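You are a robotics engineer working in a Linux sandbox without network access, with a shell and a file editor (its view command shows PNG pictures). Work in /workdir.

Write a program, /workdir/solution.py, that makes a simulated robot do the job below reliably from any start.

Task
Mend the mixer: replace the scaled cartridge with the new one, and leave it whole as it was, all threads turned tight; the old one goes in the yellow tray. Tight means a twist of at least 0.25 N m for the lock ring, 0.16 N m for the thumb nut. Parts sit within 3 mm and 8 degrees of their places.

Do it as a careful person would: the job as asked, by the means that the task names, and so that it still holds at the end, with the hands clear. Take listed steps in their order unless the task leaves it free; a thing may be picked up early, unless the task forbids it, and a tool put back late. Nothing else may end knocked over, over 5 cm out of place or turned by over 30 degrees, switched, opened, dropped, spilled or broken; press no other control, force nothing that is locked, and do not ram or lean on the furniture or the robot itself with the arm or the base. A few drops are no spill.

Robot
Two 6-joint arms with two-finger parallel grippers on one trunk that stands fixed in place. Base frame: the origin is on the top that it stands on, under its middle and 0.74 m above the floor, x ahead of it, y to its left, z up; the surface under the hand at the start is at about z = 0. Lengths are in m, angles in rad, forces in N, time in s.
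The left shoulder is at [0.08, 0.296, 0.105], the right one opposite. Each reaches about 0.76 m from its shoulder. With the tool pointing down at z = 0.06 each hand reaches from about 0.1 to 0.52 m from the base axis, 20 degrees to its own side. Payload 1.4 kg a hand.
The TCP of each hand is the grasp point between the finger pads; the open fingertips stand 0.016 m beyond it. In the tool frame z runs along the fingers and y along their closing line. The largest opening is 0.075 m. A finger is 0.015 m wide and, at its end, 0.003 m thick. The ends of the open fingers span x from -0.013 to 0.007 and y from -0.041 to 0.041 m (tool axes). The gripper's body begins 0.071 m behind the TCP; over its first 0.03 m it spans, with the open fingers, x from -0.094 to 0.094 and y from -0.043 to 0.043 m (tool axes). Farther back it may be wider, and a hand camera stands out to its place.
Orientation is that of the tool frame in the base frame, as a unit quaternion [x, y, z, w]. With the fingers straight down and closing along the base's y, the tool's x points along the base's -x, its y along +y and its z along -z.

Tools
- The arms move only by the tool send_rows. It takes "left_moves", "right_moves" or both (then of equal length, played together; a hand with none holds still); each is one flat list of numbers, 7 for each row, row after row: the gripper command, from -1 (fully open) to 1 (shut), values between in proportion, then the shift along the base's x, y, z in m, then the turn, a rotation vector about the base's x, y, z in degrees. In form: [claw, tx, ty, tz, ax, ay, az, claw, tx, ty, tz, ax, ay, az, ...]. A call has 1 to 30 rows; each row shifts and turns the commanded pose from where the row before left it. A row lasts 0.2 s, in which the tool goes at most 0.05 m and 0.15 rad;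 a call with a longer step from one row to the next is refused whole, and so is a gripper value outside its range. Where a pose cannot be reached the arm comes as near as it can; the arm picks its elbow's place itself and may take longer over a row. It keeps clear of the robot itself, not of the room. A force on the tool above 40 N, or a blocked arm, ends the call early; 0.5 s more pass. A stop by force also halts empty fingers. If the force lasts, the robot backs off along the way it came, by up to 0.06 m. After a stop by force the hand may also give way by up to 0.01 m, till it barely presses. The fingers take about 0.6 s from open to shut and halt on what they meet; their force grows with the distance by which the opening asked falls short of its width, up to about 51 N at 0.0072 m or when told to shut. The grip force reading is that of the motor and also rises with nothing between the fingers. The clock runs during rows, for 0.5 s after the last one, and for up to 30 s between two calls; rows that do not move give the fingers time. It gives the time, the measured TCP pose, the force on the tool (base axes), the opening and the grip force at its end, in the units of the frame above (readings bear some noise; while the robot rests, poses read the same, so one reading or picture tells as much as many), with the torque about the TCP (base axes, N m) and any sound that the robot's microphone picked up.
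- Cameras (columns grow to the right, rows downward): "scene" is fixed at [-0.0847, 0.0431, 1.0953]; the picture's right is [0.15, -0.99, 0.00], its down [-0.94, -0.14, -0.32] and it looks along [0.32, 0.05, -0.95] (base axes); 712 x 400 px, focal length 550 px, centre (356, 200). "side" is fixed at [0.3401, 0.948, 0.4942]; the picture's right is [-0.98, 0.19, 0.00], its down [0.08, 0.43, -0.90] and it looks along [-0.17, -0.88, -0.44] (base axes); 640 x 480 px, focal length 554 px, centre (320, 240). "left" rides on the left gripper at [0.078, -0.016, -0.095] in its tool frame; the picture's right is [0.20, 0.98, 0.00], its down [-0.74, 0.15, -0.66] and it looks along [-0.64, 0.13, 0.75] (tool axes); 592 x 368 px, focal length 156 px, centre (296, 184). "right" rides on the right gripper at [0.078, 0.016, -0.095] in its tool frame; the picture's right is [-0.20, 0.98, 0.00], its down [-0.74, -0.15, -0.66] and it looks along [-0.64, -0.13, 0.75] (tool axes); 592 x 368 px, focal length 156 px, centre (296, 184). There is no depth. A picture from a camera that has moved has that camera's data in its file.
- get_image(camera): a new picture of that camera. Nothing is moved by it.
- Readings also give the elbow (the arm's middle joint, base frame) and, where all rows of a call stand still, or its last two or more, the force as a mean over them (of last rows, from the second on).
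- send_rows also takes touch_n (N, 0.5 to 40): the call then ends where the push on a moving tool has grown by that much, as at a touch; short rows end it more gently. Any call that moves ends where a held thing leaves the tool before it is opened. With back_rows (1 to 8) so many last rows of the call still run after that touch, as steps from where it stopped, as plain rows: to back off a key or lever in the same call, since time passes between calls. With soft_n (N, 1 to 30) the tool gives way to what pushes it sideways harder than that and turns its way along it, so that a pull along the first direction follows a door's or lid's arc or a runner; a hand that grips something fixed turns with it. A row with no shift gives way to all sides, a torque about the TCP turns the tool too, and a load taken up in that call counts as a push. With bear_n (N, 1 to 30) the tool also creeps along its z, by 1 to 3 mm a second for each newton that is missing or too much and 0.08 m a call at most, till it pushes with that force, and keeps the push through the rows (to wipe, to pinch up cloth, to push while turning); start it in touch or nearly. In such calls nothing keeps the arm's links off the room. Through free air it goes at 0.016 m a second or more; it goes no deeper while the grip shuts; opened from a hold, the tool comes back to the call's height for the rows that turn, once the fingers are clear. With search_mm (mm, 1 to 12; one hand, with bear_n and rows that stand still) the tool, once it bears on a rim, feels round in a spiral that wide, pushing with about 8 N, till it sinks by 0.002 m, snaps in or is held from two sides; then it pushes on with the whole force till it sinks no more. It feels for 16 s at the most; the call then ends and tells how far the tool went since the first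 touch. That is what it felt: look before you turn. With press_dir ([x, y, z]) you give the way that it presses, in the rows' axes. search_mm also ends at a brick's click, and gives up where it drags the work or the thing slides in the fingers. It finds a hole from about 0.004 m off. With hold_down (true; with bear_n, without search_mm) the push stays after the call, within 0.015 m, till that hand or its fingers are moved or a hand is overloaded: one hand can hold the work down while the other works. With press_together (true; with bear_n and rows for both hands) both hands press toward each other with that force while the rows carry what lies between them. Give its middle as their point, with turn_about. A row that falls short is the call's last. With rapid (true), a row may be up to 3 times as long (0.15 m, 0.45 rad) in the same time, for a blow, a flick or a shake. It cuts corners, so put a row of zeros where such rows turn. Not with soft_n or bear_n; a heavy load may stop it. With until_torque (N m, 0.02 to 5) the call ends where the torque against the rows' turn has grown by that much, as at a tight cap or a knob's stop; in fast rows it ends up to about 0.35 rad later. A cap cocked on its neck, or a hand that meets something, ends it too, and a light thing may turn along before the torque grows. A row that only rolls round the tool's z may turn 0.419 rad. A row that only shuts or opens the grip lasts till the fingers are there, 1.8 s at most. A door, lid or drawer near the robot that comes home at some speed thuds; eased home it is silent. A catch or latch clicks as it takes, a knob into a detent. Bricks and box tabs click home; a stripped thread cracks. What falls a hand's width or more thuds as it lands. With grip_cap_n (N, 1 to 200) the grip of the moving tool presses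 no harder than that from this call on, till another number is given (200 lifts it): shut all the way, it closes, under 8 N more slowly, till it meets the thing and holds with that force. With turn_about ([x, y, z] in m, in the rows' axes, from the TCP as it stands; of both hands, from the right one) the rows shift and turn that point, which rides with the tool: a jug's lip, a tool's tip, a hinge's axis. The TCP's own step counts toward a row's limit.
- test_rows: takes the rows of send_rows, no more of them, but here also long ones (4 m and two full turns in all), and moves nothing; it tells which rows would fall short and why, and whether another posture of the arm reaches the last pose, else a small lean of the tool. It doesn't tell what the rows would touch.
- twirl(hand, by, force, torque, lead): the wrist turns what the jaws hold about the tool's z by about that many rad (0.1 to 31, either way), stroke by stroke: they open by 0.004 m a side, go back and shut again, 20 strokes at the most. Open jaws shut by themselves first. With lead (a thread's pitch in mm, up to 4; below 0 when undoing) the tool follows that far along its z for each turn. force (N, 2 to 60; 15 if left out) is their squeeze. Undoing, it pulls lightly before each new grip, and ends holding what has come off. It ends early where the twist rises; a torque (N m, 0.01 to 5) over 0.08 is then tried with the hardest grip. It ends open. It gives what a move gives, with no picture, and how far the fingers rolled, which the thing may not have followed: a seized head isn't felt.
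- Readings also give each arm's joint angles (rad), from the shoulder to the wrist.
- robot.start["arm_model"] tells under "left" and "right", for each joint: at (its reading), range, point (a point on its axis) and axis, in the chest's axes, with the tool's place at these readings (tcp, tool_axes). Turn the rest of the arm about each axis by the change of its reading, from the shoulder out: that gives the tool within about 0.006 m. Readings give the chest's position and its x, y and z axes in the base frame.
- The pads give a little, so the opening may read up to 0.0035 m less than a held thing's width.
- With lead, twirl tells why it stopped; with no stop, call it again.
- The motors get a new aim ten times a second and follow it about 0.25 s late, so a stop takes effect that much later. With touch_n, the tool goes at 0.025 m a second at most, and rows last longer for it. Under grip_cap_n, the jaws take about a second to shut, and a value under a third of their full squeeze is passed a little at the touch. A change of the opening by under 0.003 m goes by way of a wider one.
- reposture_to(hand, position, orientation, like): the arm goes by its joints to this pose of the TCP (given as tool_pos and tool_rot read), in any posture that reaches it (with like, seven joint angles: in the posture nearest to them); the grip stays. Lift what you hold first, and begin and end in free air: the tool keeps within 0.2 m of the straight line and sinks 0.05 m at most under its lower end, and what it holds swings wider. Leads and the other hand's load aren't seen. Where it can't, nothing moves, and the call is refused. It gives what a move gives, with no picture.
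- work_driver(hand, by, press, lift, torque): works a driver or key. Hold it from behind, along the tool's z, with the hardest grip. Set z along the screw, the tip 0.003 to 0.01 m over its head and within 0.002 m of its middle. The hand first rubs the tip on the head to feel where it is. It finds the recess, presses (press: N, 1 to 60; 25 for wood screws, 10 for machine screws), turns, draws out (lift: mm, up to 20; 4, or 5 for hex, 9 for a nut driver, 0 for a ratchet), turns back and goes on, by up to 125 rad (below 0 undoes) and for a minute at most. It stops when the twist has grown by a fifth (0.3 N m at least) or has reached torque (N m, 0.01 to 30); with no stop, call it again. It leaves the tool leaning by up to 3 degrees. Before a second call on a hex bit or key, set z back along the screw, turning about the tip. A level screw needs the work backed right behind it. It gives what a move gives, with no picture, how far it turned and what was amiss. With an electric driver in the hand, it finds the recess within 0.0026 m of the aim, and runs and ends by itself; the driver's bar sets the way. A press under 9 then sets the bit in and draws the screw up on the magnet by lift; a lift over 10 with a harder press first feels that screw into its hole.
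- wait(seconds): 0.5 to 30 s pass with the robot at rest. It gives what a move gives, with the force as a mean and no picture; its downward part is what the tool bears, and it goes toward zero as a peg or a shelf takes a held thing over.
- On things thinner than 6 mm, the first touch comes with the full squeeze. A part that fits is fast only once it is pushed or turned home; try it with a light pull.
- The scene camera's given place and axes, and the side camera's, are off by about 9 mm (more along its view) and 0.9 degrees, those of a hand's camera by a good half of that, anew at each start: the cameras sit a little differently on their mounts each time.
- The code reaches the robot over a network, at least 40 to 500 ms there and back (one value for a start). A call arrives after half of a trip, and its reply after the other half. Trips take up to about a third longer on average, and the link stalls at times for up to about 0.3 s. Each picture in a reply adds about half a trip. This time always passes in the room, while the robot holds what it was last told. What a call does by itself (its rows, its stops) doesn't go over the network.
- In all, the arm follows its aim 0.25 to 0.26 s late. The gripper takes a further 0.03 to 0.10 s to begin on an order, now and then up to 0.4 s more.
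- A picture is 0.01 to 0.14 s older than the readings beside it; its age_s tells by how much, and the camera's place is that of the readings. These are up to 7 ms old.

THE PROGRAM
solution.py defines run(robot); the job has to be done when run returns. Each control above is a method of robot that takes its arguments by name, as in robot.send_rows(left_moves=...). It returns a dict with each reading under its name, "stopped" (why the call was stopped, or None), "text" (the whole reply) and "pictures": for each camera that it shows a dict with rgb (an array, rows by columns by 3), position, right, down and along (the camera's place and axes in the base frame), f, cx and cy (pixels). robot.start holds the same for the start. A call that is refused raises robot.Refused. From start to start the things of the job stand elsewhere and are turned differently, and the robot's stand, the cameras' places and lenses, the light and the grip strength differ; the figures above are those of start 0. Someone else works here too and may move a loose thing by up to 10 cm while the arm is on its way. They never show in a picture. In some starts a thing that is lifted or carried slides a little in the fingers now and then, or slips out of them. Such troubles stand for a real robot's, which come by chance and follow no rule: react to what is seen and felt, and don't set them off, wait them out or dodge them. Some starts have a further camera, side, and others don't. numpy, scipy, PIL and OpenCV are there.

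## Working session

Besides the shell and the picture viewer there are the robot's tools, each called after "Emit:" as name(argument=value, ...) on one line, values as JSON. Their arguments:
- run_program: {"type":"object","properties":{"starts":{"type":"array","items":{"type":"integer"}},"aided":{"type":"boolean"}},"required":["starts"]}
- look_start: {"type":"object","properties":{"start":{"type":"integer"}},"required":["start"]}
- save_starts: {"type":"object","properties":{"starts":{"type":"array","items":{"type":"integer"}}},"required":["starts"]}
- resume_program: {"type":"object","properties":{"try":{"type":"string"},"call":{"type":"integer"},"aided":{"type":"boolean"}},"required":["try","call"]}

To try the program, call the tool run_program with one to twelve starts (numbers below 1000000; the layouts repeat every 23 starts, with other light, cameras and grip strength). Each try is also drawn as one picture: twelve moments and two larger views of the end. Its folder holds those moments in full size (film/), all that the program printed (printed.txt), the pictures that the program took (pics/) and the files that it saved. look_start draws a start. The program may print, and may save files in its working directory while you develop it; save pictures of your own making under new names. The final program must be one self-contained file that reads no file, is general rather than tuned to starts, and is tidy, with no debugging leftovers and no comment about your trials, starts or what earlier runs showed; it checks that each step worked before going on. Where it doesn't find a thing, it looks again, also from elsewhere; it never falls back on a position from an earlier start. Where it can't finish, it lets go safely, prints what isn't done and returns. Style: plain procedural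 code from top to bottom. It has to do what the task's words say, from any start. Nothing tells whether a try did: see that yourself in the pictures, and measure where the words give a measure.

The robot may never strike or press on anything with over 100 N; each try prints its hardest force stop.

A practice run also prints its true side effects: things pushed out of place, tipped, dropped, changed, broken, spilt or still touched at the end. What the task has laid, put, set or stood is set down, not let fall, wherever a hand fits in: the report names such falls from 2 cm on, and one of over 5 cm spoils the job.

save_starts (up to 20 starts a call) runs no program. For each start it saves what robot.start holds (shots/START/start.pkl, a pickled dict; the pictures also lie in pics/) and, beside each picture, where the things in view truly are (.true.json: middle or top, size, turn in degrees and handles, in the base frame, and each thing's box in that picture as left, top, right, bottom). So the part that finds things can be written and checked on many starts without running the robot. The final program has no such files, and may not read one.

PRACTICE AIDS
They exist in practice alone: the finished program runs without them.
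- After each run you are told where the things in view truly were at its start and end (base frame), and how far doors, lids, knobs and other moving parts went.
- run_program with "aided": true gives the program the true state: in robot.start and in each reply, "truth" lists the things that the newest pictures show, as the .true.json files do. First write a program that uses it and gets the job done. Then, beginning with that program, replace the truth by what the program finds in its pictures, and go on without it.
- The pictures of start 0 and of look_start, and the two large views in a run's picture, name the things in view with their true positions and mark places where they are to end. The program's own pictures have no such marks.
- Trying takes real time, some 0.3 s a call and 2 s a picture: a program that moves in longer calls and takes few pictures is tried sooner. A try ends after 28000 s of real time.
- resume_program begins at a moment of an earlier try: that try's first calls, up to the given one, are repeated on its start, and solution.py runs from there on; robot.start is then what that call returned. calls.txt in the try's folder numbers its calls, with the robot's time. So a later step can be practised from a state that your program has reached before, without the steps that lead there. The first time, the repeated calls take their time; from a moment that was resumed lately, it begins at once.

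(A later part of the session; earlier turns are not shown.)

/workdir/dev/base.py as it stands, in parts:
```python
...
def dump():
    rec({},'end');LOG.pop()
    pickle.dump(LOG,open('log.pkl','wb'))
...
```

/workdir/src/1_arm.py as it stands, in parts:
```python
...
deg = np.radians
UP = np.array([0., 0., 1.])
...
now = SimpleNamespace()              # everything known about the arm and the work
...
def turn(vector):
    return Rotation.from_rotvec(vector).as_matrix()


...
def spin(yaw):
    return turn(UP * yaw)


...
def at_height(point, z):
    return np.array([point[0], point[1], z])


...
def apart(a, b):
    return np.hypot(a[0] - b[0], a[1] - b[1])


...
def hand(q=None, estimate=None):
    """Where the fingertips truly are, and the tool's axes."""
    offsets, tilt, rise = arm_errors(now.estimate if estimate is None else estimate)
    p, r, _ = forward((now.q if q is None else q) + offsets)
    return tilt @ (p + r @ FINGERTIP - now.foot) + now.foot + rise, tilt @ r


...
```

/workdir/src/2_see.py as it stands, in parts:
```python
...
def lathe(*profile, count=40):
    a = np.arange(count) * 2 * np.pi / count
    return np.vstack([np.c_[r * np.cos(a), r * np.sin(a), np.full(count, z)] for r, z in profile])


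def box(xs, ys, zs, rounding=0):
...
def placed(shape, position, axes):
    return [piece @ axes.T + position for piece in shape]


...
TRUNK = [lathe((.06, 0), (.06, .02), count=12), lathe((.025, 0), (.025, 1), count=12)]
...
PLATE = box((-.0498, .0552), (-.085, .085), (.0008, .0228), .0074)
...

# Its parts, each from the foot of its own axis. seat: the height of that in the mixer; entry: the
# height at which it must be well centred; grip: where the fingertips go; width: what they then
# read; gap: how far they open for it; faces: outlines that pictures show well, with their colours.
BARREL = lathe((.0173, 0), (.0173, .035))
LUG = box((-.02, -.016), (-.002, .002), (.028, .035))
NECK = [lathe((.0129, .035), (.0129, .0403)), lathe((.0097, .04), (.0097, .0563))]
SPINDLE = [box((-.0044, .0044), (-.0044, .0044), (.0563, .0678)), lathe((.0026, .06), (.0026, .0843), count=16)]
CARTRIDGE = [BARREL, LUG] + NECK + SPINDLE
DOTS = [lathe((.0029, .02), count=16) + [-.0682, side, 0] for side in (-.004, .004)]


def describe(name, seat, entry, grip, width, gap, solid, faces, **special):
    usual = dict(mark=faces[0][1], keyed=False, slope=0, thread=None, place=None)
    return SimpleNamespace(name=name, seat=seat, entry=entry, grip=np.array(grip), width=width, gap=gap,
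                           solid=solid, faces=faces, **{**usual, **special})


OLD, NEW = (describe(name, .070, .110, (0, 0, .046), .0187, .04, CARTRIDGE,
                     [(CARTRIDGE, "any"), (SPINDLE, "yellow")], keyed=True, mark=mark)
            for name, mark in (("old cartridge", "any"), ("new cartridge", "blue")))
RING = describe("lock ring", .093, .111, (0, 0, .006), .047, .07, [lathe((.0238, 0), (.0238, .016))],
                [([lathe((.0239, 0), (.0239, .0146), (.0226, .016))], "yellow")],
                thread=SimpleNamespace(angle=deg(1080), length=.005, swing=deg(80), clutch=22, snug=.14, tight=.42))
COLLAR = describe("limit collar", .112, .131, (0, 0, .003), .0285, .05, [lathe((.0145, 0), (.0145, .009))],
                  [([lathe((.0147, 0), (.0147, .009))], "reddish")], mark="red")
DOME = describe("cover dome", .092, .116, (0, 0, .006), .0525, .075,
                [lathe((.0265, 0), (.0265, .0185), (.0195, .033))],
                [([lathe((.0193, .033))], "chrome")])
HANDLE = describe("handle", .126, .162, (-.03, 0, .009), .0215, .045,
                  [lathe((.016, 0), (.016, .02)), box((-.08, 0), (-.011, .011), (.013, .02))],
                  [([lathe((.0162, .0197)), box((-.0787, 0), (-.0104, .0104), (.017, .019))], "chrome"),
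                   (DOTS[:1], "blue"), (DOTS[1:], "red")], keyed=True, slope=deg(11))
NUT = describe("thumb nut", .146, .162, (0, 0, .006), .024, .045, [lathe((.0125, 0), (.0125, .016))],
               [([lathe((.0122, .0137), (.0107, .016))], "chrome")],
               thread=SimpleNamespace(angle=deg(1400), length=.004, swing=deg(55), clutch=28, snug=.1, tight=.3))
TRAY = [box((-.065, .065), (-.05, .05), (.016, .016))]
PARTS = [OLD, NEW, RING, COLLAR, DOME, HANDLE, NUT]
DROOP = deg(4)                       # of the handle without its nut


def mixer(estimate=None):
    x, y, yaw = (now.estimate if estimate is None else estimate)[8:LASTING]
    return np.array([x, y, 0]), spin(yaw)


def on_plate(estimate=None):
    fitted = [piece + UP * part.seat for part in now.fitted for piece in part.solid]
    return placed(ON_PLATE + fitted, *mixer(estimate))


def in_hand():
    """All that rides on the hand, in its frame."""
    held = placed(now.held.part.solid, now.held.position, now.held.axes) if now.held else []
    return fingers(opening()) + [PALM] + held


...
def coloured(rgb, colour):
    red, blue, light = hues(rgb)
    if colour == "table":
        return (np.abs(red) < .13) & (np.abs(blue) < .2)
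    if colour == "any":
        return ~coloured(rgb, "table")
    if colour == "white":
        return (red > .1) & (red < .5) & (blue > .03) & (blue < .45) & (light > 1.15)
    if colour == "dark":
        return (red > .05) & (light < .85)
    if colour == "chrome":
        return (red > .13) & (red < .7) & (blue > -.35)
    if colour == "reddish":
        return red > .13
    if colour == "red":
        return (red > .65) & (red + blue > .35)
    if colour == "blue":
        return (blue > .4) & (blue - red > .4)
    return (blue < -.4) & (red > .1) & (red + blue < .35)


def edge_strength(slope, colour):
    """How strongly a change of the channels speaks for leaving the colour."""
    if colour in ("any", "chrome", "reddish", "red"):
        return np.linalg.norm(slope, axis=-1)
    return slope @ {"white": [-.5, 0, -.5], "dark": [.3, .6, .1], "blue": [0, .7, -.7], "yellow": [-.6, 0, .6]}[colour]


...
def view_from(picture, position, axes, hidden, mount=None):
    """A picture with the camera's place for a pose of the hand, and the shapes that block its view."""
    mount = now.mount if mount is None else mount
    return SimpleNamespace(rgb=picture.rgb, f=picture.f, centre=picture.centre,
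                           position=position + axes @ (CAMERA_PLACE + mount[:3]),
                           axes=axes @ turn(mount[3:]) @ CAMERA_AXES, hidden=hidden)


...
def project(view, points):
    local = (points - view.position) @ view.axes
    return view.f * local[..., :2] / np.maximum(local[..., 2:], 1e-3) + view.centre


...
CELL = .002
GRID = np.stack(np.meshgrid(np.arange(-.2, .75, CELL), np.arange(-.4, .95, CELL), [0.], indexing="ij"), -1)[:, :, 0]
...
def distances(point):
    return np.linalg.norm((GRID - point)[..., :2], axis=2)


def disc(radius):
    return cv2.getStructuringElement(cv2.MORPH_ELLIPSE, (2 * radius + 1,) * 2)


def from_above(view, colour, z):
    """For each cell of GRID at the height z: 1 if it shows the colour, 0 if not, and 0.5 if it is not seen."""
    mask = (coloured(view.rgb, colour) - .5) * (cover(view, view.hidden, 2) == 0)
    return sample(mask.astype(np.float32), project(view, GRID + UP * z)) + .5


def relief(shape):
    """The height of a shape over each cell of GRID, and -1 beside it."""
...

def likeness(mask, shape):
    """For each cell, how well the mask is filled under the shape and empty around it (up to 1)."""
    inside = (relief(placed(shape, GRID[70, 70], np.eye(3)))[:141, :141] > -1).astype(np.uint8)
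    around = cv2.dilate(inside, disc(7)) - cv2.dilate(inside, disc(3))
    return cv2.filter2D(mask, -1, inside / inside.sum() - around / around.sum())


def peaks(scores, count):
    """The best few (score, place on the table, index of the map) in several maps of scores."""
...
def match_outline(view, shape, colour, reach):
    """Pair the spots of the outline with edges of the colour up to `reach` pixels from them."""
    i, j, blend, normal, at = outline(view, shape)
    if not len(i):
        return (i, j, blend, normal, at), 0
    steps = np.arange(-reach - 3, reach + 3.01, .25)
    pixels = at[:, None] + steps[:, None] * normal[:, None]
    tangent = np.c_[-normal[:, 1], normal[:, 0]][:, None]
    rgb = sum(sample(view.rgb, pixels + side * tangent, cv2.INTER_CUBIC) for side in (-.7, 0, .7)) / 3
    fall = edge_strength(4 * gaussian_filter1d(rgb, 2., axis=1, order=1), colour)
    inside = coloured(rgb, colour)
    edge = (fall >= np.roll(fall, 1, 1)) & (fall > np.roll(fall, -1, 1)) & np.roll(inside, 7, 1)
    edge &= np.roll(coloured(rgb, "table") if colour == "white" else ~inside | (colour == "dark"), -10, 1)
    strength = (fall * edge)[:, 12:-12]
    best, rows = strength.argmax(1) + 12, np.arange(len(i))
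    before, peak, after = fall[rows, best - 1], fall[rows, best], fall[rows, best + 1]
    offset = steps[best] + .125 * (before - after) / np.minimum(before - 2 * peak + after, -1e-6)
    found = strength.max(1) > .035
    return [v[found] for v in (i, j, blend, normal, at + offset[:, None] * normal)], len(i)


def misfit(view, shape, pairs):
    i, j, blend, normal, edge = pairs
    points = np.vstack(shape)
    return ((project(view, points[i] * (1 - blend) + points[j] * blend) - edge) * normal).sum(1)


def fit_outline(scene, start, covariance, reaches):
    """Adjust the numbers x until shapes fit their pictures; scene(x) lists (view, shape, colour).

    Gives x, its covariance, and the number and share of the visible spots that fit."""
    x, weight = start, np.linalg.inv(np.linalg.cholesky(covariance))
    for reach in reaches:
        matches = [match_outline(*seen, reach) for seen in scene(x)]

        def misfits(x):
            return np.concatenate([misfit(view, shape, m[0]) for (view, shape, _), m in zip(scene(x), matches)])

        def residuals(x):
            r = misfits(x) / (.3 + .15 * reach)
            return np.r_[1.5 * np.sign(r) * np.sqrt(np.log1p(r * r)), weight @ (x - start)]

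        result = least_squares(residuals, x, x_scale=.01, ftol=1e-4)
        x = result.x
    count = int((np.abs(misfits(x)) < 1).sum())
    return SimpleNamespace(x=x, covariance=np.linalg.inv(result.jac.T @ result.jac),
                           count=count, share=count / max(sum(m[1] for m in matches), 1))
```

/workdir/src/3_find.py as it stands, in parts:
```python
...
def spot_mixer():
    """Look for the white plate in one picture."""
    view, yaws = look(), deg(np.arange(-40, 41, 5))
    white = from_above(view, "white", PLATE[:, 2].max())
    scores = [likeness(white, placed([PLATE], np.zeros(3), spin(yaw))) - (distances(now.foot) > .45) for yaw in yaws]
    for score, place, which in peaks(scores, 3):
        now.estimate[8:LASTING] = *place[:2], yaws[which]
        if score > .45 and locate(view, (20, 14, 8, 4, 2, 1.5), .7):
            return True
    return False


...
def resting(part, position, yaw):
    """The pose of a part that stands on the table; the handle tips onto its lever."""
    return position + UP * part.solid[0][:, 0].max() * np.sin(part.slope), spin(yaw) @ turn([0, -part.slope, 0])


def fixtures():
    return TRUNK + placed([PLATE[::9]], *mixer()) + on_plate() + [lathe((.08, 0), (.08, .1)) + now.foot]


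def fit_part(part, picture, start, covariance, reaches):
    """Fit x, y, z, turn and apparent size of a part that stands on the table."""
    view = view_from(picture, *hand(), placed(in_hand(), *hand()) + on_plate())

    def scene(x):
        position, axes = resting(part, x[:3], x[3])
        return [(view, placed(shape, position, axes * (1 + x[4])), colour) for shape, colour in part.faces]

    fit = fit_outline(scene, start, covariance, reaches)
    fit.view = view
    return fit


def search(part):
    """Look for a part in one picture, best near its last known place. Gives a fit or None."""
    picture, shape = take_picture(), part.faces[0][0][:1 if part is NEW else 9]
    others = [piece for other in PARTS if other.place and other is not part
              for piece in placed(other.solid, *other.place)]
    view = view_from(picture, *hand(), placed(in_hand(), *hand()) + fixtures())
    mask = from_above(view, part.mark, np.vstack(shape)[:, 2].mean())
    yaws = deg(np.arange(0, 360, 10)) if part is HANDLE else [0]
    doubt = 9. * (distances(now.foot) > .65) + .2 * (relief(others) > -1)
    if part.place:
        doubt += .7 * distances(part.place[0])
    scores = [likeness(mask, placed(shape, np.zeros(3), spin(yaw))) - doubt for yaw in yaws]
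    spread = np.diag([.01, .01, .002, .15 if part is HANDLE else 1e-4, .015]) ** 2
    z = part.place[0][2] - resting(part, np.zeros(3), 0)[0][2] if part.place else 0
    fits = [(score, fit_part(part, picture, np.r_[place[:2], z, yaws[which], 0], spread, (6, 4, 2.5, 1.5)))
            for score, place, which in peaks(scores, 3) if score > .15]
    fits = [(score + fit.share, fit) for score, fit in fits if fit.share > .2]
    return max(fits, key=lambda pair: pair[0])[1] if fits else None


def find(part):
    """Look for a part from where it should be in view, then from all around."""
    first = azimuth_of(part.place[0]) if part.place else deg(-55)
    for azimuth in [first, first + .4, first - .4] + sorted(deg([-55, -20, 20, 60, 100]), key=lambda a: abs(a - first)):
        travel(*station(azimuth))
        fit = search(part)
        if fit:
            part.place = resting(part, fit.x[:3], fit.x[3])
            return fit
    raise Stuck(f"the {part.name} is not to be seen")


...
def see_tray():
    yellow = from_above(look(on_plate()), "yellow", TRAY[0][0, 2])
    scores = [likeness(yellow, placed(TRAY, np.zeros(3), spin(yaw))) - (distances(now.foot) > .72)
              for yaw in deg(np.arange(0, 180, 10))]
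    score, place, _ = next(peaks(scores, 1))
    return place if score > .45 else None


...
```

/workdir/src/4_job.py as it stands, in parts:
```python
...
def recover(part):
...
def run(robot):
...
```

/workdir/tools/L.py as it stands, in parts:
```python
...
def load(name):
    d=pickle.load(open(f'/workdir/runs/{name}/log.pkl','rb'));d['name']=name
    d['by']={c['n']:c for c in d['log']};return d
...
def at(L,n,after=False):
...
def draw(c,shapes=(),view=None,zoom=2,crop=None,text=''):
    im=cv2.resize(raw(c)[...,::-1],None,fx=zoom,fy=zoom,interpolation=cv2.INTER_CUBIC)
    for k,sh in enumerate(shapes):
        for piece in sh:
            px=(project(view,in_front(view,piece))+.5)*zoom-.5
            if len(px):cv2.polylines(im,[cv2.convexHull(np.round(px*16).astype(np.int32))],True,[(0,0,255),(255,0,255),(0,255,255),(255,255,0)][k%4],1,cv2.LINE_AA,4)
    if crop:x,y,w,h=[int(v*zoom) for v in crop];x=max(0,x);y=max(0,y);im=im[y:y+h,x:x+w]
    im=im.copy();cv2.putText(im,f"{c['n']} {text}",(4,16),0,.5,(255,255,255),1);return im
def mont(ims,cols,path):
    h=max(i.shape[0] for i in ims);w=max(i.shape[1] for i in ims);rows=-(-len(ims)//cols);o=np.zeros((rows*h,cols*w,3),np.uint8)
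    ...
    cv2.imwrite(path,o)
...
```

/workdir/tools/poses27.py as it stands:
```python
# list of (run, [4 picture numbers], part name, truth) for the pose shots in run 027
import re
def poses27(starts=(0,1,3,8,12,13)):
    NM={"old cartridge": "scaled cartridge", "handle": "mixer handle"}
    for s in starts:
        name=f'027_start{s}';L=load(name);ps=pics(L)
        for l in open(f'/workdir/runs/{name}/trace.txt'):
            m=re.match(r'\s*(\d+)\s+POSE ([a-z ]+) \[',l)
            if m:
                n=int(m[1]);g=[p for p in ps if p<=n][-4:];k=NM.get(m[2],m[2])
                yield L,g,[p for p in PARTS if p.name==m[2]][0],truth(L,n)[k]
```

```bash
cd /workdir && for s in 0 1 3 7 8 10 12 13; do awk -v s=$s '/lower_into_place/{p=$3" "$4; k=0} /locate.*HELD/{ if(p!=""){k++; if(k==2){sub(/.*true-est /,""); printf "%s %s %s %s | ", substr(p,1,9), $1, $3, $5; p=""}}} END{print ""}' runs/025_start$s/trace.txt; done; grep -h "close_on" runs/027_start{0,12,13}/trace.txt | awk '{print $NF}' | head -0; grep -h "press_down" runs/027_start{0,12,13}/trace.txt | grep "HELD" | awk '$5<20' | cut -c6-130; grep -h " end " runs/027*/trace.txt
```

```text
new cartr [0.6,0.8,-2.6] -3 1 | lock ring [1.1,-0.1,-1.0] -0 1 | limit col [-0.2,-0.0,-1.1] 0 1 | cover dom [0.3,-0.9,-0.9] 0 0 | handle t= [2.1,0.6,-2.6] 1 0 | thumb nut [0.2,-0.3,-0.2] 0 0 | 
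new cartr [0.0,0.0,-1.8] -3 0 | lock ring [0.8,-0.5,-2.4] -0 0 | limit col [1.4,0.1,-1.2] 0 0 | cover dom [0.5,-0.1,-0.9] 0 0 | handle t= [-0.7,0.9,0.4] -1 1 | thumb nut [-0.4,0.1,0.0] 0 1 | 
new cartr [-1.2,-0.8,0.2] -3 0 | lock ring [-0.4,-0.2,-0.3] -0 1 | limit col [-1.3,0.3,-0.5] 0 1 | cover dom [-1.1,0.7,0.3] 0 1 | handle t= [-2.2,-0.6,2.0] 1 1 | thumb nut [-2.8,-0.5,2.1] 0 0 | 
new cartr [-0.2,0.4,0.5] -4 1 | lock ring [0.9,0.4,-2.1] -0 1 | limit col [-1.8,0.2,-0.1] 0 1 | cover dom [-2.4,-0.1,2.2] 0 1 | handle t= [-2.4,0.9,0.7] -0 3 | thumb nut [-2.2,-0.1,1.1] 0 1 | 
new cartr [0.8,-0.2,-2.2] 2 1 | lock ring [1.2,-0.4,-2.8] -0 0 | limit col [0.1,-0.6,0.1] 0 0 | cover dom [1.4,-0.8,-1.2] 0 0 | handle t= [-1.3,-0.3,-2.9] -1 2 | thumb nut [-1.5,-0.8,1.7] 0 0 | 
new cartr [-1.6,-0.8,0.2] 1 0 | lock ring [0.3,-0.0,-0.6] -0 0 | limit col [-0.3,-0.6,0.3] 0 0 | cover dom [-0.7,-0.8,0.7] 0 1 | handle t= [-3.9,0.3,8.7] 180 169 | 
new cartr [-1.3,0.7,0.5] -1 0 | lock ring [0.8,-0.3,-1.5] -0 1 | limit col [-1.5,-1.2,2.4] 0 1 | 
new cartr [-0.0,0.0,-1.0] 0 0 | lock ring [1.4,-0.0,-1.9] -0 0 | limit col [1.2,-0.0,-0.9] 0 1 | cover dom [0.4,0.9,-0.6] 0 0 | handle t= [-1.7,1.7,-0.1] -0 1 | thumb nut [-1.0,0.9,1.0] 0 0 | 
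  press_down True z 0.7 F [-1.4, 0.2, 6.8] HELD true-est [3.0,-0.3,-0.7] yaw 0 tilt 0 age 0
  press_down True z 9.3 F [0.2, 2.6, 7.4] HELD true-est [-1.9,0.9,-4.3] yaw -0 tilt 14 age 0
  press_down True z 5.1 F [1.2, -1.0, 7.8] HELD true-est [1.6,-3.7,-2.6] yaw 0 tilt 5 age 0
  press_down True z 4.1 F [-2.2, -1.9, 4.8] HELD true-est [2.7,-1.1,-3.6] yaw 0 tilt 0 age 0
  press_down True z 0.2 F [0.7, 3.3, 7.7] HELD true-est [3.8,0.5,-0.2] yaw -0 tilt 1 age 0
  press_down True z 1.3 F [-1.0, 1.3, 9.5] HELD true-est [3.7,-0.3,-1.3] yaw -0 tilt 0 age 0
  press_down True z -2.7 F [0.2, 0.4, 8.6] HELD true-est [4.7,-5.4,2.7] yaw 0 tilt 1 age 0
  press_down True z -2.3 F [2.6, 0.8, 7.8] HELD true-est [-5.3,-1.4,6.4] yaw 0 tilt 12 age 0
  press_down True z -4.7 F [0.1, -2.0, 7.6] HELD true-est [0.6,-6.6,6.2] yaw 0 tilt 3 age 0
  press_down True z -2.4 F [0.9, -0.8, 7.5] HELD true-est [5.0,-6.0,5.9] yaw 0 tilt 1 age 0
  press_down True z -5.0 F [0.7, -0.8, 6.7] HELD true-est [5.7,-3.5,6.0] yaw -0 tilt 2 age 0
  press_down True z -7.1 F [1.3, 3.7, 9.5] HELD true-est [5.3,-3.8,7.1] yaw -1 tilt 1 age 0
  press_down True z 0.3 F [-1.2, -0.1, 9.0] HELD true-est [9.1,-6.9,-0.3] yaw 0 tilt 2 age 0
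  press_down True z 9.2 F [0.3, 0.1, 7.4] HELD true-est [-9.0,2.7,-5.0] yaw -1 tilt 13 age 0
  press_down True z 5.3 F [-0.5, 0.8, 9.4] HELD true-est [2.7,-9.4,-2.8] yaw 0 tilt 7 age 0
  press_down True z 8.1 F [-0.9, 2.7, 8.4] HELD true-est [-1.4,-10.4,-5.6] yaw 0 tilt 5 age 0
  press_down True z 2.0 F [2.7, 1.3, 8.5] HELD true-est [6.0,-6.4,-2.0] yaw -0 tilt 1 age 0
  press_down True z 1.1 F [1.2, 1.1, 9.8] HELD true-est [-145.7,71.1,137.9] yaw 60 tilt 2 age 6
1124  end t=1840 real 1340 cpu 46 friction [5.3,12.3,14.2,10.1,9.3,9.7] est [6.3,-1.5,7.4,1.6,60.5,4.5,-12.1,-3.1,236.4,197.3,2.7]
1131  end t=2012 real 1425 cpu 50 friction [5.9,11.6,18.3,12.7,13.1,10.4] est [10.1,-0.2,-63.3,29.2,34.7,-0.4,-12.4,1.1,354.6,152.0,22.2]
1145  end t=1874 real 1379 cpu 47 friction [3.5,14.8,15.3,10.9,8.5,11.0] est [22.7,2.6,14.5,0.1,0.4,-6.7,-24.7,-2.1,332.8,150.1,2.8]
1130  end t=2157 real 1452 cpu 47 friction [3.2,14.9,13.9,11.2,13.4,10.2] est [6.3,-15.6,60.8,-9.3,49.4,11.2,-5.4,-5.2,328.2,145.2,14.4]
1139  end t=2018 real 1400 cpu 46 friction [5.3,15.1,15.1,10.2,10.7,8.5] est [17.2,14.2,-3.7,-24.4,-6.4,-1.3,-28.2,-0.7,282.8,147.3,-1.0]
1140  end t=2376 real 1609 cpu 48 friction [4.1,12.8,13.6,13.3,8.8,10.3] est [30.9,-5.1,-0.1,23.1,52.2,-6.9,-22.4,-0.9,339.0,200.1,20.6]
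```

```bash
cd /workdir && cp -r src src_v26
python3 - <<'E'
import re
s=open('src/2_see.py').read()
a=s.index("# Its parts, each from"); b=s.index("def mixer(estimate")
s=s[:a]+'''# Its parts, each from the foot of its own axis.
BARREL = lathe((.0173, 0), (.0173, .035))
LUG = box((-.02, -.016), (-.002, .002), (.028, .035))
NECK = [lathe((.0129, .035), (.0129, .0403)), lathe((.0097, .04), (.0097, .0563))]
SPINDLE = [box((-.0044, .0044), (-.0044, .0044), (.0563, .0678)), lathe((.0026, .06), (.0026, .0843), count=16)]
CARTRIDGE = [BARREL, LUG] + NECK + SPINDLE
RING_SHAPE = [lathe((.0239, 0), (.0239, .0146), (.0226, .016))]
COLLAR_SHAPE = [lathe((.0147, 0), (.0147, .009))]
DOME_SHAPE = [lathe((.0265, 0), (.0265, .0185), (.0195, .033))]
HANDLE_SHAPE = [lathe((.016, 0), (.016, .02)), box((-.08, 0), (-.011, .011), (.013, .02))]
DOTS = [lathe((.0029, .02), count=16) + [-.0682, side, 0] for side in (-.004, .004)]
NUT_SHAPE = [lathe((.0125, 0), (.0125, .016))]
TRAY = [box((-.065, .065), (-.05, .05), (.016, .016))]
DROOP = deg(4)                       # of the handle without its nut


def form(solid, faces, grip, width, gap, tilt=0, slope=0, signs=(), mark=None, keyed=False):
    """One way for a part to rest, tipped over by `tilt` degrees about its y axis.

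    faces: outlines that pictures show well, with their colours; signs: details that tell this form from
    the others; grip: where the fingertips go; width: what they then read; gap: how far they open for it."""
    axes = turn([0, deg(tilt), 0])
    lift = -UP * (np.vstack(solid) @ axes.T)[:, 2].min()
    faces, signs = ([(placed(shape, lift, axes), colour) for shape, colour in group] for group in (faces, signs))
    oblong = tilt == 90 or solid is HANDLE_SHAPE
    return dict(solid=placed(solid, lift, axes), faces=faces, signs=signs, grip=axes @ grip + lift, width=width,
                gap=gap, tilt=deg(tilt), slope=deg(slope), mark=mark or faces[0][1], oblong=oblong, keyed=keyed or oblong)


def describe(name, seat, entry, forms, thread=None):
    """seat: the part's height in the mixer; entry: the height at which it must be well centred."""
    return SimpleNamespace(name=name, seat=seat, entry=entry, forms=forms, thread=thread, place=None, **forms[0])


def hole(radius, z):
    return [([lathe((radius, z), count=20)], "hole")]


OLD, NEW = (describe(name, .070, .110, [
    form(CARTRIDGE, [(CARTRIDGE, "any"), (SPINDLE, "yellow")], (0, 0, .046), .0187, .04, mark=mark, keyed=True),
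    form([BARREL] + NECK + SPINDLE, [([BARREL] + NECK + SPINDLE, "any")], (.003, 0, .022), .035, .06, 90, mark=mark)])
    for name, mark in (("old cartridge", "tan"), ("new cartridge", "blue")))
RING = describe("lock ring", .093, .111, [
    form(RING_SHAPE, [(RING_SHAPE, "yellow")], (0, 0, .006), .047, .07, signs=hole(.0125, .016)),
    form(RING_SHAPE, [(RING_SHAPE, "yellow")], (0, 0, .009), .047, .07, 180, signs=hole(.0125, .014)),
    form(RING_SHAPE, [(RING_SHAPE, "yellow")], (.003, 0, .008), .047, .07, 90)],
    SimpleNamespace(angle=deg(1080), length=.005, swing=deg(80), clutch=22, snug=.14, tight=.42))
COLLAR = describe("limit collar", .112, .131, [
    form(COLLAR_SHAPE, [(COLLAR_SHAPE, "reddish")], (0, 0, .003), .0285, .05, mark="red"),
    form(COLLAR_SHAPE, [(COLLAR_SHAPE, "reddish")], (.003, 0, .0045), .0285, .05, 90, mark="red")])
DOME = describe("cover dome", .092, .116, [
    form(DOME_SHAPE, [([lathe((.0193, .033))], "chrome")], (0, 0, .006), .0525, .075, signs=hole(.0105, .033)),
    form(DOME_SHAPE, [([lathe((.0263, 0))], "chrome")], (0, 0, .012), .0525, .075, 180)])
HANDLE = describe("handle", .126, .162, [
    form(HANDLE_SHAPE, [([lathe((.0162, .0197)), box((-.0787, 0), (-.0104, .0104), (.017, .019))], "chrome"),
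                        (DOTS[:1], "blue"), (DOTS[1:], "red")], (-.028, 0, .009), .0215, .045, slope=11,
         signs=[(DOTS[:1], "blue"), (DOTS[1:], "red")]),
    form(HANDLE_SHAPE, [([lathe((.016, 0)), box((-.0787, -.012), (-.0104, .0104), (.013, .014))], "chrome")],
         (-.055, 0, .018), .0215, .045, 180, signs=hole(.005, 0))])
NUT = describe("thumb nut", .146, .162, [
    form(NUT_SHAPE, [([lathe((.0122, .0137), (.0107, .016))], "chrome")], (0, 0, .006), .024, .045),
    form(NUT_SHAPE, [([lathe((.0122, 0))], "chrome")], (0, 0, .009), .024, .045, 180, signs=hole(.0027, 0)),
    form(NUT_SHAPE, [([box((-.0085, -.0075), (-.0095, .0095), (0, .0155))], "chrome")], (.003, 0, .008), .024, .045, 90)],
    SimpleNamespace(angle=deg(1400), length=.004, swing=deg(55), clutch=28, snug=.1, tight=.3))
PARTS = [OLD, NEW, RING, COLLAR, DOME, HANDLE, NUT]


'''+s[b:]
s=s.replace('''    if colour == "chrome":
''','''    if colour == "hole":
        return (light < .9) | coloured(rgb, "table")
    if colour == "tan":
        return (red > .2) & (blue < .1)
    if colour == "chrome":
''')
s=s.replace('''"dark": [.3, .6, .1], "blue": [0, .7, -.7], "yellow": [-.6, 0, .6]}[colour]''','''"dark": [.3, .6, .1], "hole": [.8, .2, 0],
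                    "blue": [0, .7, -.7], "yellow": [-.6, 0, .6]}[colour]''')
s=s.replace('''~inside | (colour == "dark")''','''~inside | (colour in ("dark", "hole"))''')
s=s.replace('''def likeness(mask, shape):
    """For each cell, how well the mask is filled under the shape and empty around it (up to 1)."""''','''def likeness(own, foreign, shape):
    """For each cell, how well one map is filled under the shape and the other empty around it (up to 1)."""''')
s=s.replace("return cv2.filter2D(mask, -1, inside / inside.sum() - around / around.sum())","return cv2.filter2D(own, -1, inside / inside.sum()) - cv2.filter2D(foreign, -1, around / around.sum())")
open('src/2_see.py','w').write(s)

s=open('src/3_find.py').read()
s=s.replace("likeness(white, placed([PLATE], np.zeros(3), spin(yaw))) - (distances(now.foot) > .45) for yaw in yaws]","likeness(white, white, placed([PLATE], np.zeros(3), spin(yaw))) - (distances(now.foot) > .45)\n              for yaw in yaws]")
s=s.replace("likeness(yellow, placed","likeness(yellow, yellow, placed")
a=s.index("def fixtures():"); b=s.index("def find(part):")
s=s[:a]+'''def fixtures():
    return TRUNK + placed([PLATE[::9]], *mixer()) + on_plate() + [lathe((.08, 0), (.08, .1)) + now.foot]


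def others(part):
    return [piece for other in PARTS if other.place and other is not part for piece in placed(other.solid, *other.place)]


def fit_part(part, picture, start, covariance, reaches=(6, 4, 2.5, 1.5)):
    """Fit x, y, z, turn and apparent size of a part that rests on the table."""
    view = view_from(picture, *hand(), placed(in_hand(), *hand()) + on_plate())

    def scene(x, faces=part.faces):
        position, axes = resting(part, x[:3], x[3])
        return [(view, placed(shape, position, axes * (1 + x[4])), colour) for shape, colour in faces]

    fit = fit_outline(scene, start, covariance, reaches)
    fit.view, fit.signs = view, [share_seen(*seen) for seen in scene(fit.x, part.signs)]
    return fit


def search(part, picture):
    """Look for a part in one picture, best near its last known place. Gives a fit or None."""
    shape = part.faces[0][0][:None if part.oblong else 1]
    view, height = view_from(picture, *hand(), placed(in_hand(), *hand()) + fixtures()), np.vstack(shape)[:, 2].mean()
    own = cv2.morphologyEx(from_above(view, part.mark, height), cv2.MORPH_CLOSE, disc(8))
    foreign = from_above(view, "any", height)
    yaws = deg(np.arange(0, 360, 10)) if part.oblong else [0]
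    doubt = 9. * (distances(now.foot) > .65) + .3 * (relief(others(part)) > -1)
    if part.place:
        doubt += .7 * distances(part.place[0])
    scores = [likeness(own, foreign, placed(shape, np.zeros(3), spin(yaw))) - doubt for yaw in yaws]
    spread, fits = np.diag([.01, .01, .003, .15 if part.oblong else 1e-4, .015]) ** 2, []
    for score, place, which in peaks(scores, 3):
        if score > .15:
            fit = fit_part(part, picture, np.r_[place[:2], 0, yaws[which], 0], spread)
            fit.score = score + fit.share + sum(share - .5 for share in fit.signs)
            fit.like = score
            fits += [fit] * (fit.share > .2)
    return max(fits, key=lambda fit: fit.score, default=None)


'''+s[b:]
open('src/3_find.py','w').write(s)
s=open('src/2_see.py').read()
s=s.replace('''def fit_outline(scene''','''def share_seen(view, shape, colour):
    """How much of an outline the picture shows where it is expected."""
    pairs, visible = match_outline(view, shape, colour, 2)
    return (np.abs(misfit(view, shape, pairs)) < 1.5).sum() / visible if visible else .5


def fit_outline(scene''')
open('src/2_see.py','w').write(s)
E
cat > v/cls.py <<'E'
exec(open('tools/L.py').read());exec(open('tools/poses27.py').read())
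import multiprocessing as mp
def job(s):
    out=[]
    for L,g,part,t in poses27((s,)):
        if t['centre'][2]<0 or apart(t['centre'],[.3,.17])<.1: continue
        rows=[]
        for n in g:
            for p in PARTS: vars(p).update(p.forms[0])
            pic=at(L,n); row=[]
            for f in part.forms:
                vars(part).update(f); part.place=(at_height(t['centre'],0)+[.02,.01,0],np.eye(3))
                fit=search(part,pic)
                if fit:
                    pos,ax=resting(part,fit.x[:3],fit.x[3]);c=pos+ax@(np.vstack(part.solid).min(0)+np.vstack(part.solid).max(0))/2
                    row.append((fit.score,fit.like,fit.share,fit.signs,apart(c,t['centre']),fit.x))
                else: row.append(None)
            rows.append(row)
        out.append((s,g,part.name,t['tilt'],t['yaw'],[np.degrees(f['tilt']) for f in part.forms],rows))
    return out
if __name__=='__main__':
    R=sum(mp.Pool(6).map(job,(0,1,3,8,12,13)),[]);pickle.dump(R,open('v/cls.pkl','wb'))
    seen=set()
    for s,g,name,tilt,yaw,tl,rows in sorted(R,key=lambda r:(r[2],round(r[3]/90))):
        k=int(np.argmin([abs(a-tilt) for a in tl]))
        S=np.array([[r[0] if r and r[4]<.04 else 0 for r in row] for row in rows])
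        mar=S[:,k]-np.delete(S,k,1).max(1); tot=S.sum(0)
        print(s,g[0],name[:9],tilt,'OK ' if tot.argmax()==k else 'BAD',np.round(mar,1).tolist(),np.round(tot/4,2).tolist(),'miss' if (S[:,k]==0).any() else '')
E
nproc; OMP_NUM_THREADS=1 timeout 570 python3 v/cls.py
```

```text
2
```

```bash
cd /workdir && cat > v/a.py <<'E'
exec(open('tools/L.py').read());exec(open('tools/poses27.py').read())
import cProfile,pstats,time
L,g,part,t=next(poses27((12,)))
def f():
  for n in g[:3]:
    pic=at(L,n)
    for fm in part.forms:
        vars(part).update(fm);t0=time.time();search(part,pic);print(time.time()-t0)
cProfile.run('f()','v/p');pstats.Stats('v/p').sort_stats('tottime').print_stats(6)
E
pkill -f cls.py; OMP_NUM_THREADS=1 timeout 200 python3 v/a.py | cut -c1-150 | tail -24
```

```text
0.5119705200195312
7.816089630126953
0.3385782241821289
0.333881139755249
5.7483229637146
0.3179011344909668
0.3221924304962158
5.1409831047058105
Mon Dec 21 20:41:26 2026    v/p

         579308 function calls (577415 primitive calls) in 21.253 seconds

   Ordered by: internal time
   List reduced from 362 to 6 due to restriction <6>

   ncalls  tottime  percall  cumtime  percall filename:lineno(function)
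      228   14.995    0.066   14.995    0.066 {filter2D}
      151    1.522    0.010    1.522    0.010 {method 'argmax' of 'numpy.ndarray' objects}
    13858    1.505    0.000    1.505    0.000 {method 'reduce' of 'numpy.ufunc' objects}
     6798    0.605    0.000    0.605    0.000 <string>:195(project)
        9    0.362    0.040   21.183    2.354 <string>:116(search)
```

```bash
cd /workdir && python3 - <<'E'
s=open('src/2_see.py').read()
s=s.replace('''    inside = (relief(placed(shape, GRID[70, 70], np.eye(3)))[:141, :141] > -1).astype(np.uint8)
''','''    half = int(np.abs(np.vstack(shape)[:, :2]).max() / CELL) + 9
    inside = np.uint8(relief(placed(shape, GRID[half, half], np.eye(3)))[:2 * half + 1, :2 * half + 1] > -1)
''')
open('src/2_see.py','w').write(s)
s=open('v/cls.py').read()
s=s.replace("        rows=[]\n","        rows=[];globals()['GRID']=np.stack(np.meshgrid(np.arange(-.14,.14,CELL)+t['centre'][0],np.arange(-.14,.14,CELL)+t['centre'][1],[0.],indexing='ij'),-1)[:,:,0]\n").replace("Pool(6)","Pool(2)")
open('v/cls.py','w').write(s)
E
time OMP_NUM_THREADS=1 timeout 570 python3 v/cls.py > v/cls.txt; grep -c OK v/cls.txt; awk '{k=$3 $4 int($(NF>9?5:5)/90+.5)} /BAD|miss/{print; next} !(k in s){s[k]=1; print}' v/cls.txt
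```

```text
84
0 493 cover dom 0 OK  [0.9, 0.9, 1.2, 1.2] [2.21, 1.18] 
0 525 cover dom 180 OK  [0.0, 0.5, 0.6, 0.0] [1.41, 1.69] 
0 332 handle 11 BAD [-0.6, -1.4, -0.3, 0.9] [1.36, 1.72] 
0 391 handle 11 OK  [-0.5, -0.5, 0.9, 0.5] [0.57, 0.49] 
1 341 handle 11 BAD [-1.0, -1.4, -0.9, 1.1] [1.1, 1.64] 
1 400 handle 11 BAD [-0.7, -1.4, -0.9, 1.0] [1.12, 1.61] 
3 346 handle 11 BAD [-1.2, -0.6, -0.8, 1.1] [1.06, 1.43] 
8 346 handle 11 BAD [-1.1, -0.9, 0.0, 0.8] [1.3, 1.59] 
12 343 handle 11 BAD [-0.7, -1.1, -0.8, 0.2] [0.97, 1.56] 
12 402 handle 11 BAD [-0.9, -0.9, 1.4, -0.9] [1.04, 1.39] 
13 348 handle 11 BAD [0.2, -1.4, -0.3, 0.6] [1.62, 1.83] 
8 405 handle 179 OK  [0.6, 0.0, 1.4, 1.6] [-0.11, 0.78] miss
0 653 limit col 0 OK  [0.6, 0.2, 0.9, 0.6] [1.9, 1.33] 
0 685 limit col 90 OK  [1.1, 1.1, 0.9, 0.6] [0.96, 1.87] 
0 716 limit col 180 BAD [-0.5, -0.2, -0.8, -0.7] [1.87, 1.33] 
3 738 limit col 180 BAD [-0.5, -0.7, -0.7, -0.7] [1.83, 1.19] 
8 737 limit col 180 BAD [-0.6, -0.2, -0.7, -0.8] [1.91, 1.33] 
12 731 limit col 180 BAD [-0.5, -0.1, -0.7, -0.8] [1.87, 1.35] 
13 735 limit col 180 BAD [-0.5, -0.1, -0.7, -0.7] [1.84, 1.34] 
0 858 lock ring 0 OK  [0.7, 0.8, 0.8, 0.8] [2.19, 1.4, 1.18] 
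1 925 lock ring 0 BAD [-0.3, 0.1, -0.0, -0.1] [1.15, 1.2, 0.74] 
8 945 lock ring 0 OK  [-1.3, 0.1, 0.7, 0.9] [1.34, 0.67, 1.09] miss
0 889 lock ring 180 OK  [0.8, 0.6, 0.3, 0.4] [1.3, 1.83, 1.08] 
0 1021 old cartr 0 OK  [0.6, 0.1, 0.1, -0.1] [1.53, 1.36] 
12 1043 old cartr 0 BAD [-0.2, -0.5, 0.1, 0.1] [1.41, 1.54] 
12 1103 old cartr 0 BAD [-0.2, -0.5, 0.0, 0.0] [1.4, 1.55] 
13 1028 old cartr 2 OK  [0, 0, 0, 0] [0.0, 0.0] miss
0 1082 old cartr 90 OK  [0.8, 0.8, 1.8, 1.8] [0.52, 1.82] 
0 182 thumb nut 0 OK  [0.2, 0.1, 0.2, 0.1] [1.77, 1.25, 1.62] 
0 213 thumb nut 87 OK  [0.7, 0.2, 0.2, 0.5] [1.16, 1.09, 1.62] 
0 244 thumb nut 180 OK  [0.5, 0.5, 0.4, 0.5] [1.87, 2.35, 1.62] 
real	2m38.417s
user	5m6.294s
sys	0m5.107s
```

```bash
cd /workdir && cat > v/a.py <<'E'
import pickle,numpy as np
R=pickle.load(open('v/cls.pkl','rb'))
f=lambda r:"-" if not r else "%d/%d%s%s"%(r[1]*100,r[2]*100,"".join(",%d"%(100*s) for s in r[3]),"!"*int(r[4]>.04))
for key in (('handle',0),('handle',2),('old cartridge',0),('old cartridge',1),('thumb nut',0),('thumb nut',1),('cover dome',2)):
    for s,g,name,tilt,yaw,tl,rows in [r for r in R if (r[2],round(r[3]/90))==key][:4]:
        print(s,g[0],name[:7],tilt,' || '.join(' '.join(f(r) for r in row) for row in rows))
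E
python3 v/a.py
```

```text
0 332 handle 11 84/82,0,42 85/78,60 || 88/84,0,0 90/69,100 || 81/87,14,57 82/80,56 || 89/77,87,68 90/61,35
0 391 handle 11 56/45,0,0 56/49,0 || 48/31,0,0 48/32,0 || 49/63,60,66 50/52,0 || 44/58,16,85 44/61,0
1 341 handle 11 88/77,0,12 89/67,66 || 89/82,0,0 90/69,100 || 81/75,0,0 83/65,53 || 86/79,86,80 86/64,18
1 400 handle 11 89/80,0,25 91/74,50 || 90/84,0,0 91/70,100 || 81/71,0,0 82/61,50 || 83/78,81,82 85/62,23
8 405 handle 179 52/30,0,0 52/38,0 || 47/33,0,0! 47/47,50! || 57/32,0,0 58/40,80 || 42/41,0,0 43/48,100
0 1021 old car 0 88/81 69/41 || 72/77 71/71 || 76/74 82/58 || 70/69 86/63
0 1052 old car 0 87/77 68/38 || 71/78 72/73 || 75/76 86/60 || 72/73 87/73
0 1113 old car 0 88/82 70/39 || 73/79 72/70 || 75/74 80/52 || 74/69 91/65
1 1028 old car 0 70/67 84/67! || 69/72 84/83! || 74/70 88/56! || 75/66 86/55
0 1082 old car 90 81/20 90/92 || 78/27 92/92 || - 93/87 || 49/50! 91/87
1 1059 old car 90 67/21 91/92 || - 87/90 || - 93/87 || - 90/77
1 1120 old car 90 71/23 93/85 || - 85/96 || - 93/86 || 57/20 90/74
3 1068 old car 90 80/21 90/83 || 73/22 92/77 || 59/40! 92/90 || 72/20 88/66
0 182 thumb n 0 79/100 78/100,0 95/61 || 84/100 82/100,0 95/76 || 84/87 82/90,0 95/58 || 84/87 83/84,0 96/68
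1 189 thumb n 0 82/96 80/96,14 96/62 || 84/100 84/100,40 97/80 || 83/78 82/81,0 97/65 || 90/76 89/84,0 81/61
3 189 thumb n 0 80/100 79/100,0 95/51 || 78/95 78/95,20 94/61 || 85/95 82/90,0 96/52 || 90/78 89/78,0 97/39
8 186 thumb n 0 78/100 78/96,0 95/70 || 82/80 81/90,40 96/65 || 79/100 78/100,0 94/51 || 77/76 76/79,0 94/65
0 213 thumb n 87 58/37 58/43,57 87/93 || 53/65 52/61,0 76/65 || 66/74 65/62,75 91/78 || 57/51 56/56,44 82/75
1 219 thumb n 87 57/53 56/57,71 88/89 || 68/47 68/57,40 90/75 || 66/64 65/67,37 91/74 || 61/58 60/54,37 82/85
3 219 thumb n 87 56/50 55/48,71 86/80 || 62/45 61/40,0 89/61 || 65/62 64/55,75 90/76 || 64/64 63/58,0 88/83
8 217 thumb n 87 58/53 57/50,100 85/72 || 53/52 52/42,60 77/65 || 64/56 63/47,87 88/78 || 64/48 63/60,33 89/86
0 525 cover d 180 85/79,67 95/87 || 53/54,57 95/72 || 86/25,51 95/75 || 88/46,67 89/64
0 555 cover d 180 85/88,54 96/82 || 50/66,68 96/56 || 44/34,38 96/77 || 87/30,41 91/62
1 534 cover d 180 89/52,50 94/64 || 90/46,12 82/76 || 92/32,37 95/84 || 83/57,51 97/70
1 565 cover d 180 90/55,55 95/71 || 87/37,6 81/68 || 92/28,21 96/88 || 83/71,70 96/76
```

```bash
cd /workdir && cat > v/a.py <<'E'
exec(open('tools/L.py').read())
R=pickle.load(open('v/cls.pkl','rb'));ims=[]
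for s,g,name,tilt,yaw,tl,rows in [r for r in R if r[2]=='handle' and r[1][0] in (332,341,346)][:3]:
    L=load(f'027_start{s}')
    for n,row in zip(g,rows):
        pic=at(L,n);v=view_from(pic,*hand(),[]);x=row[0][5];pos,ax=resting(HANDLE,x[:3],x[3])
        px=project(v,pos+ax@[-.04,0,.02])
        ims.append(draw(L['by'][n],[placed(sh,pos,ax*(1+x[4])) for sh,_ in HANDLE.faces],v,zoom=3,crop=(px[0]-60,px[1]-55,120,110),text=str(np.round(x[2:]*[1000,57,100],1))))
mont(ims,4,'v/a.png')
E
python3 v/a.py
```

```text
(no output)
```

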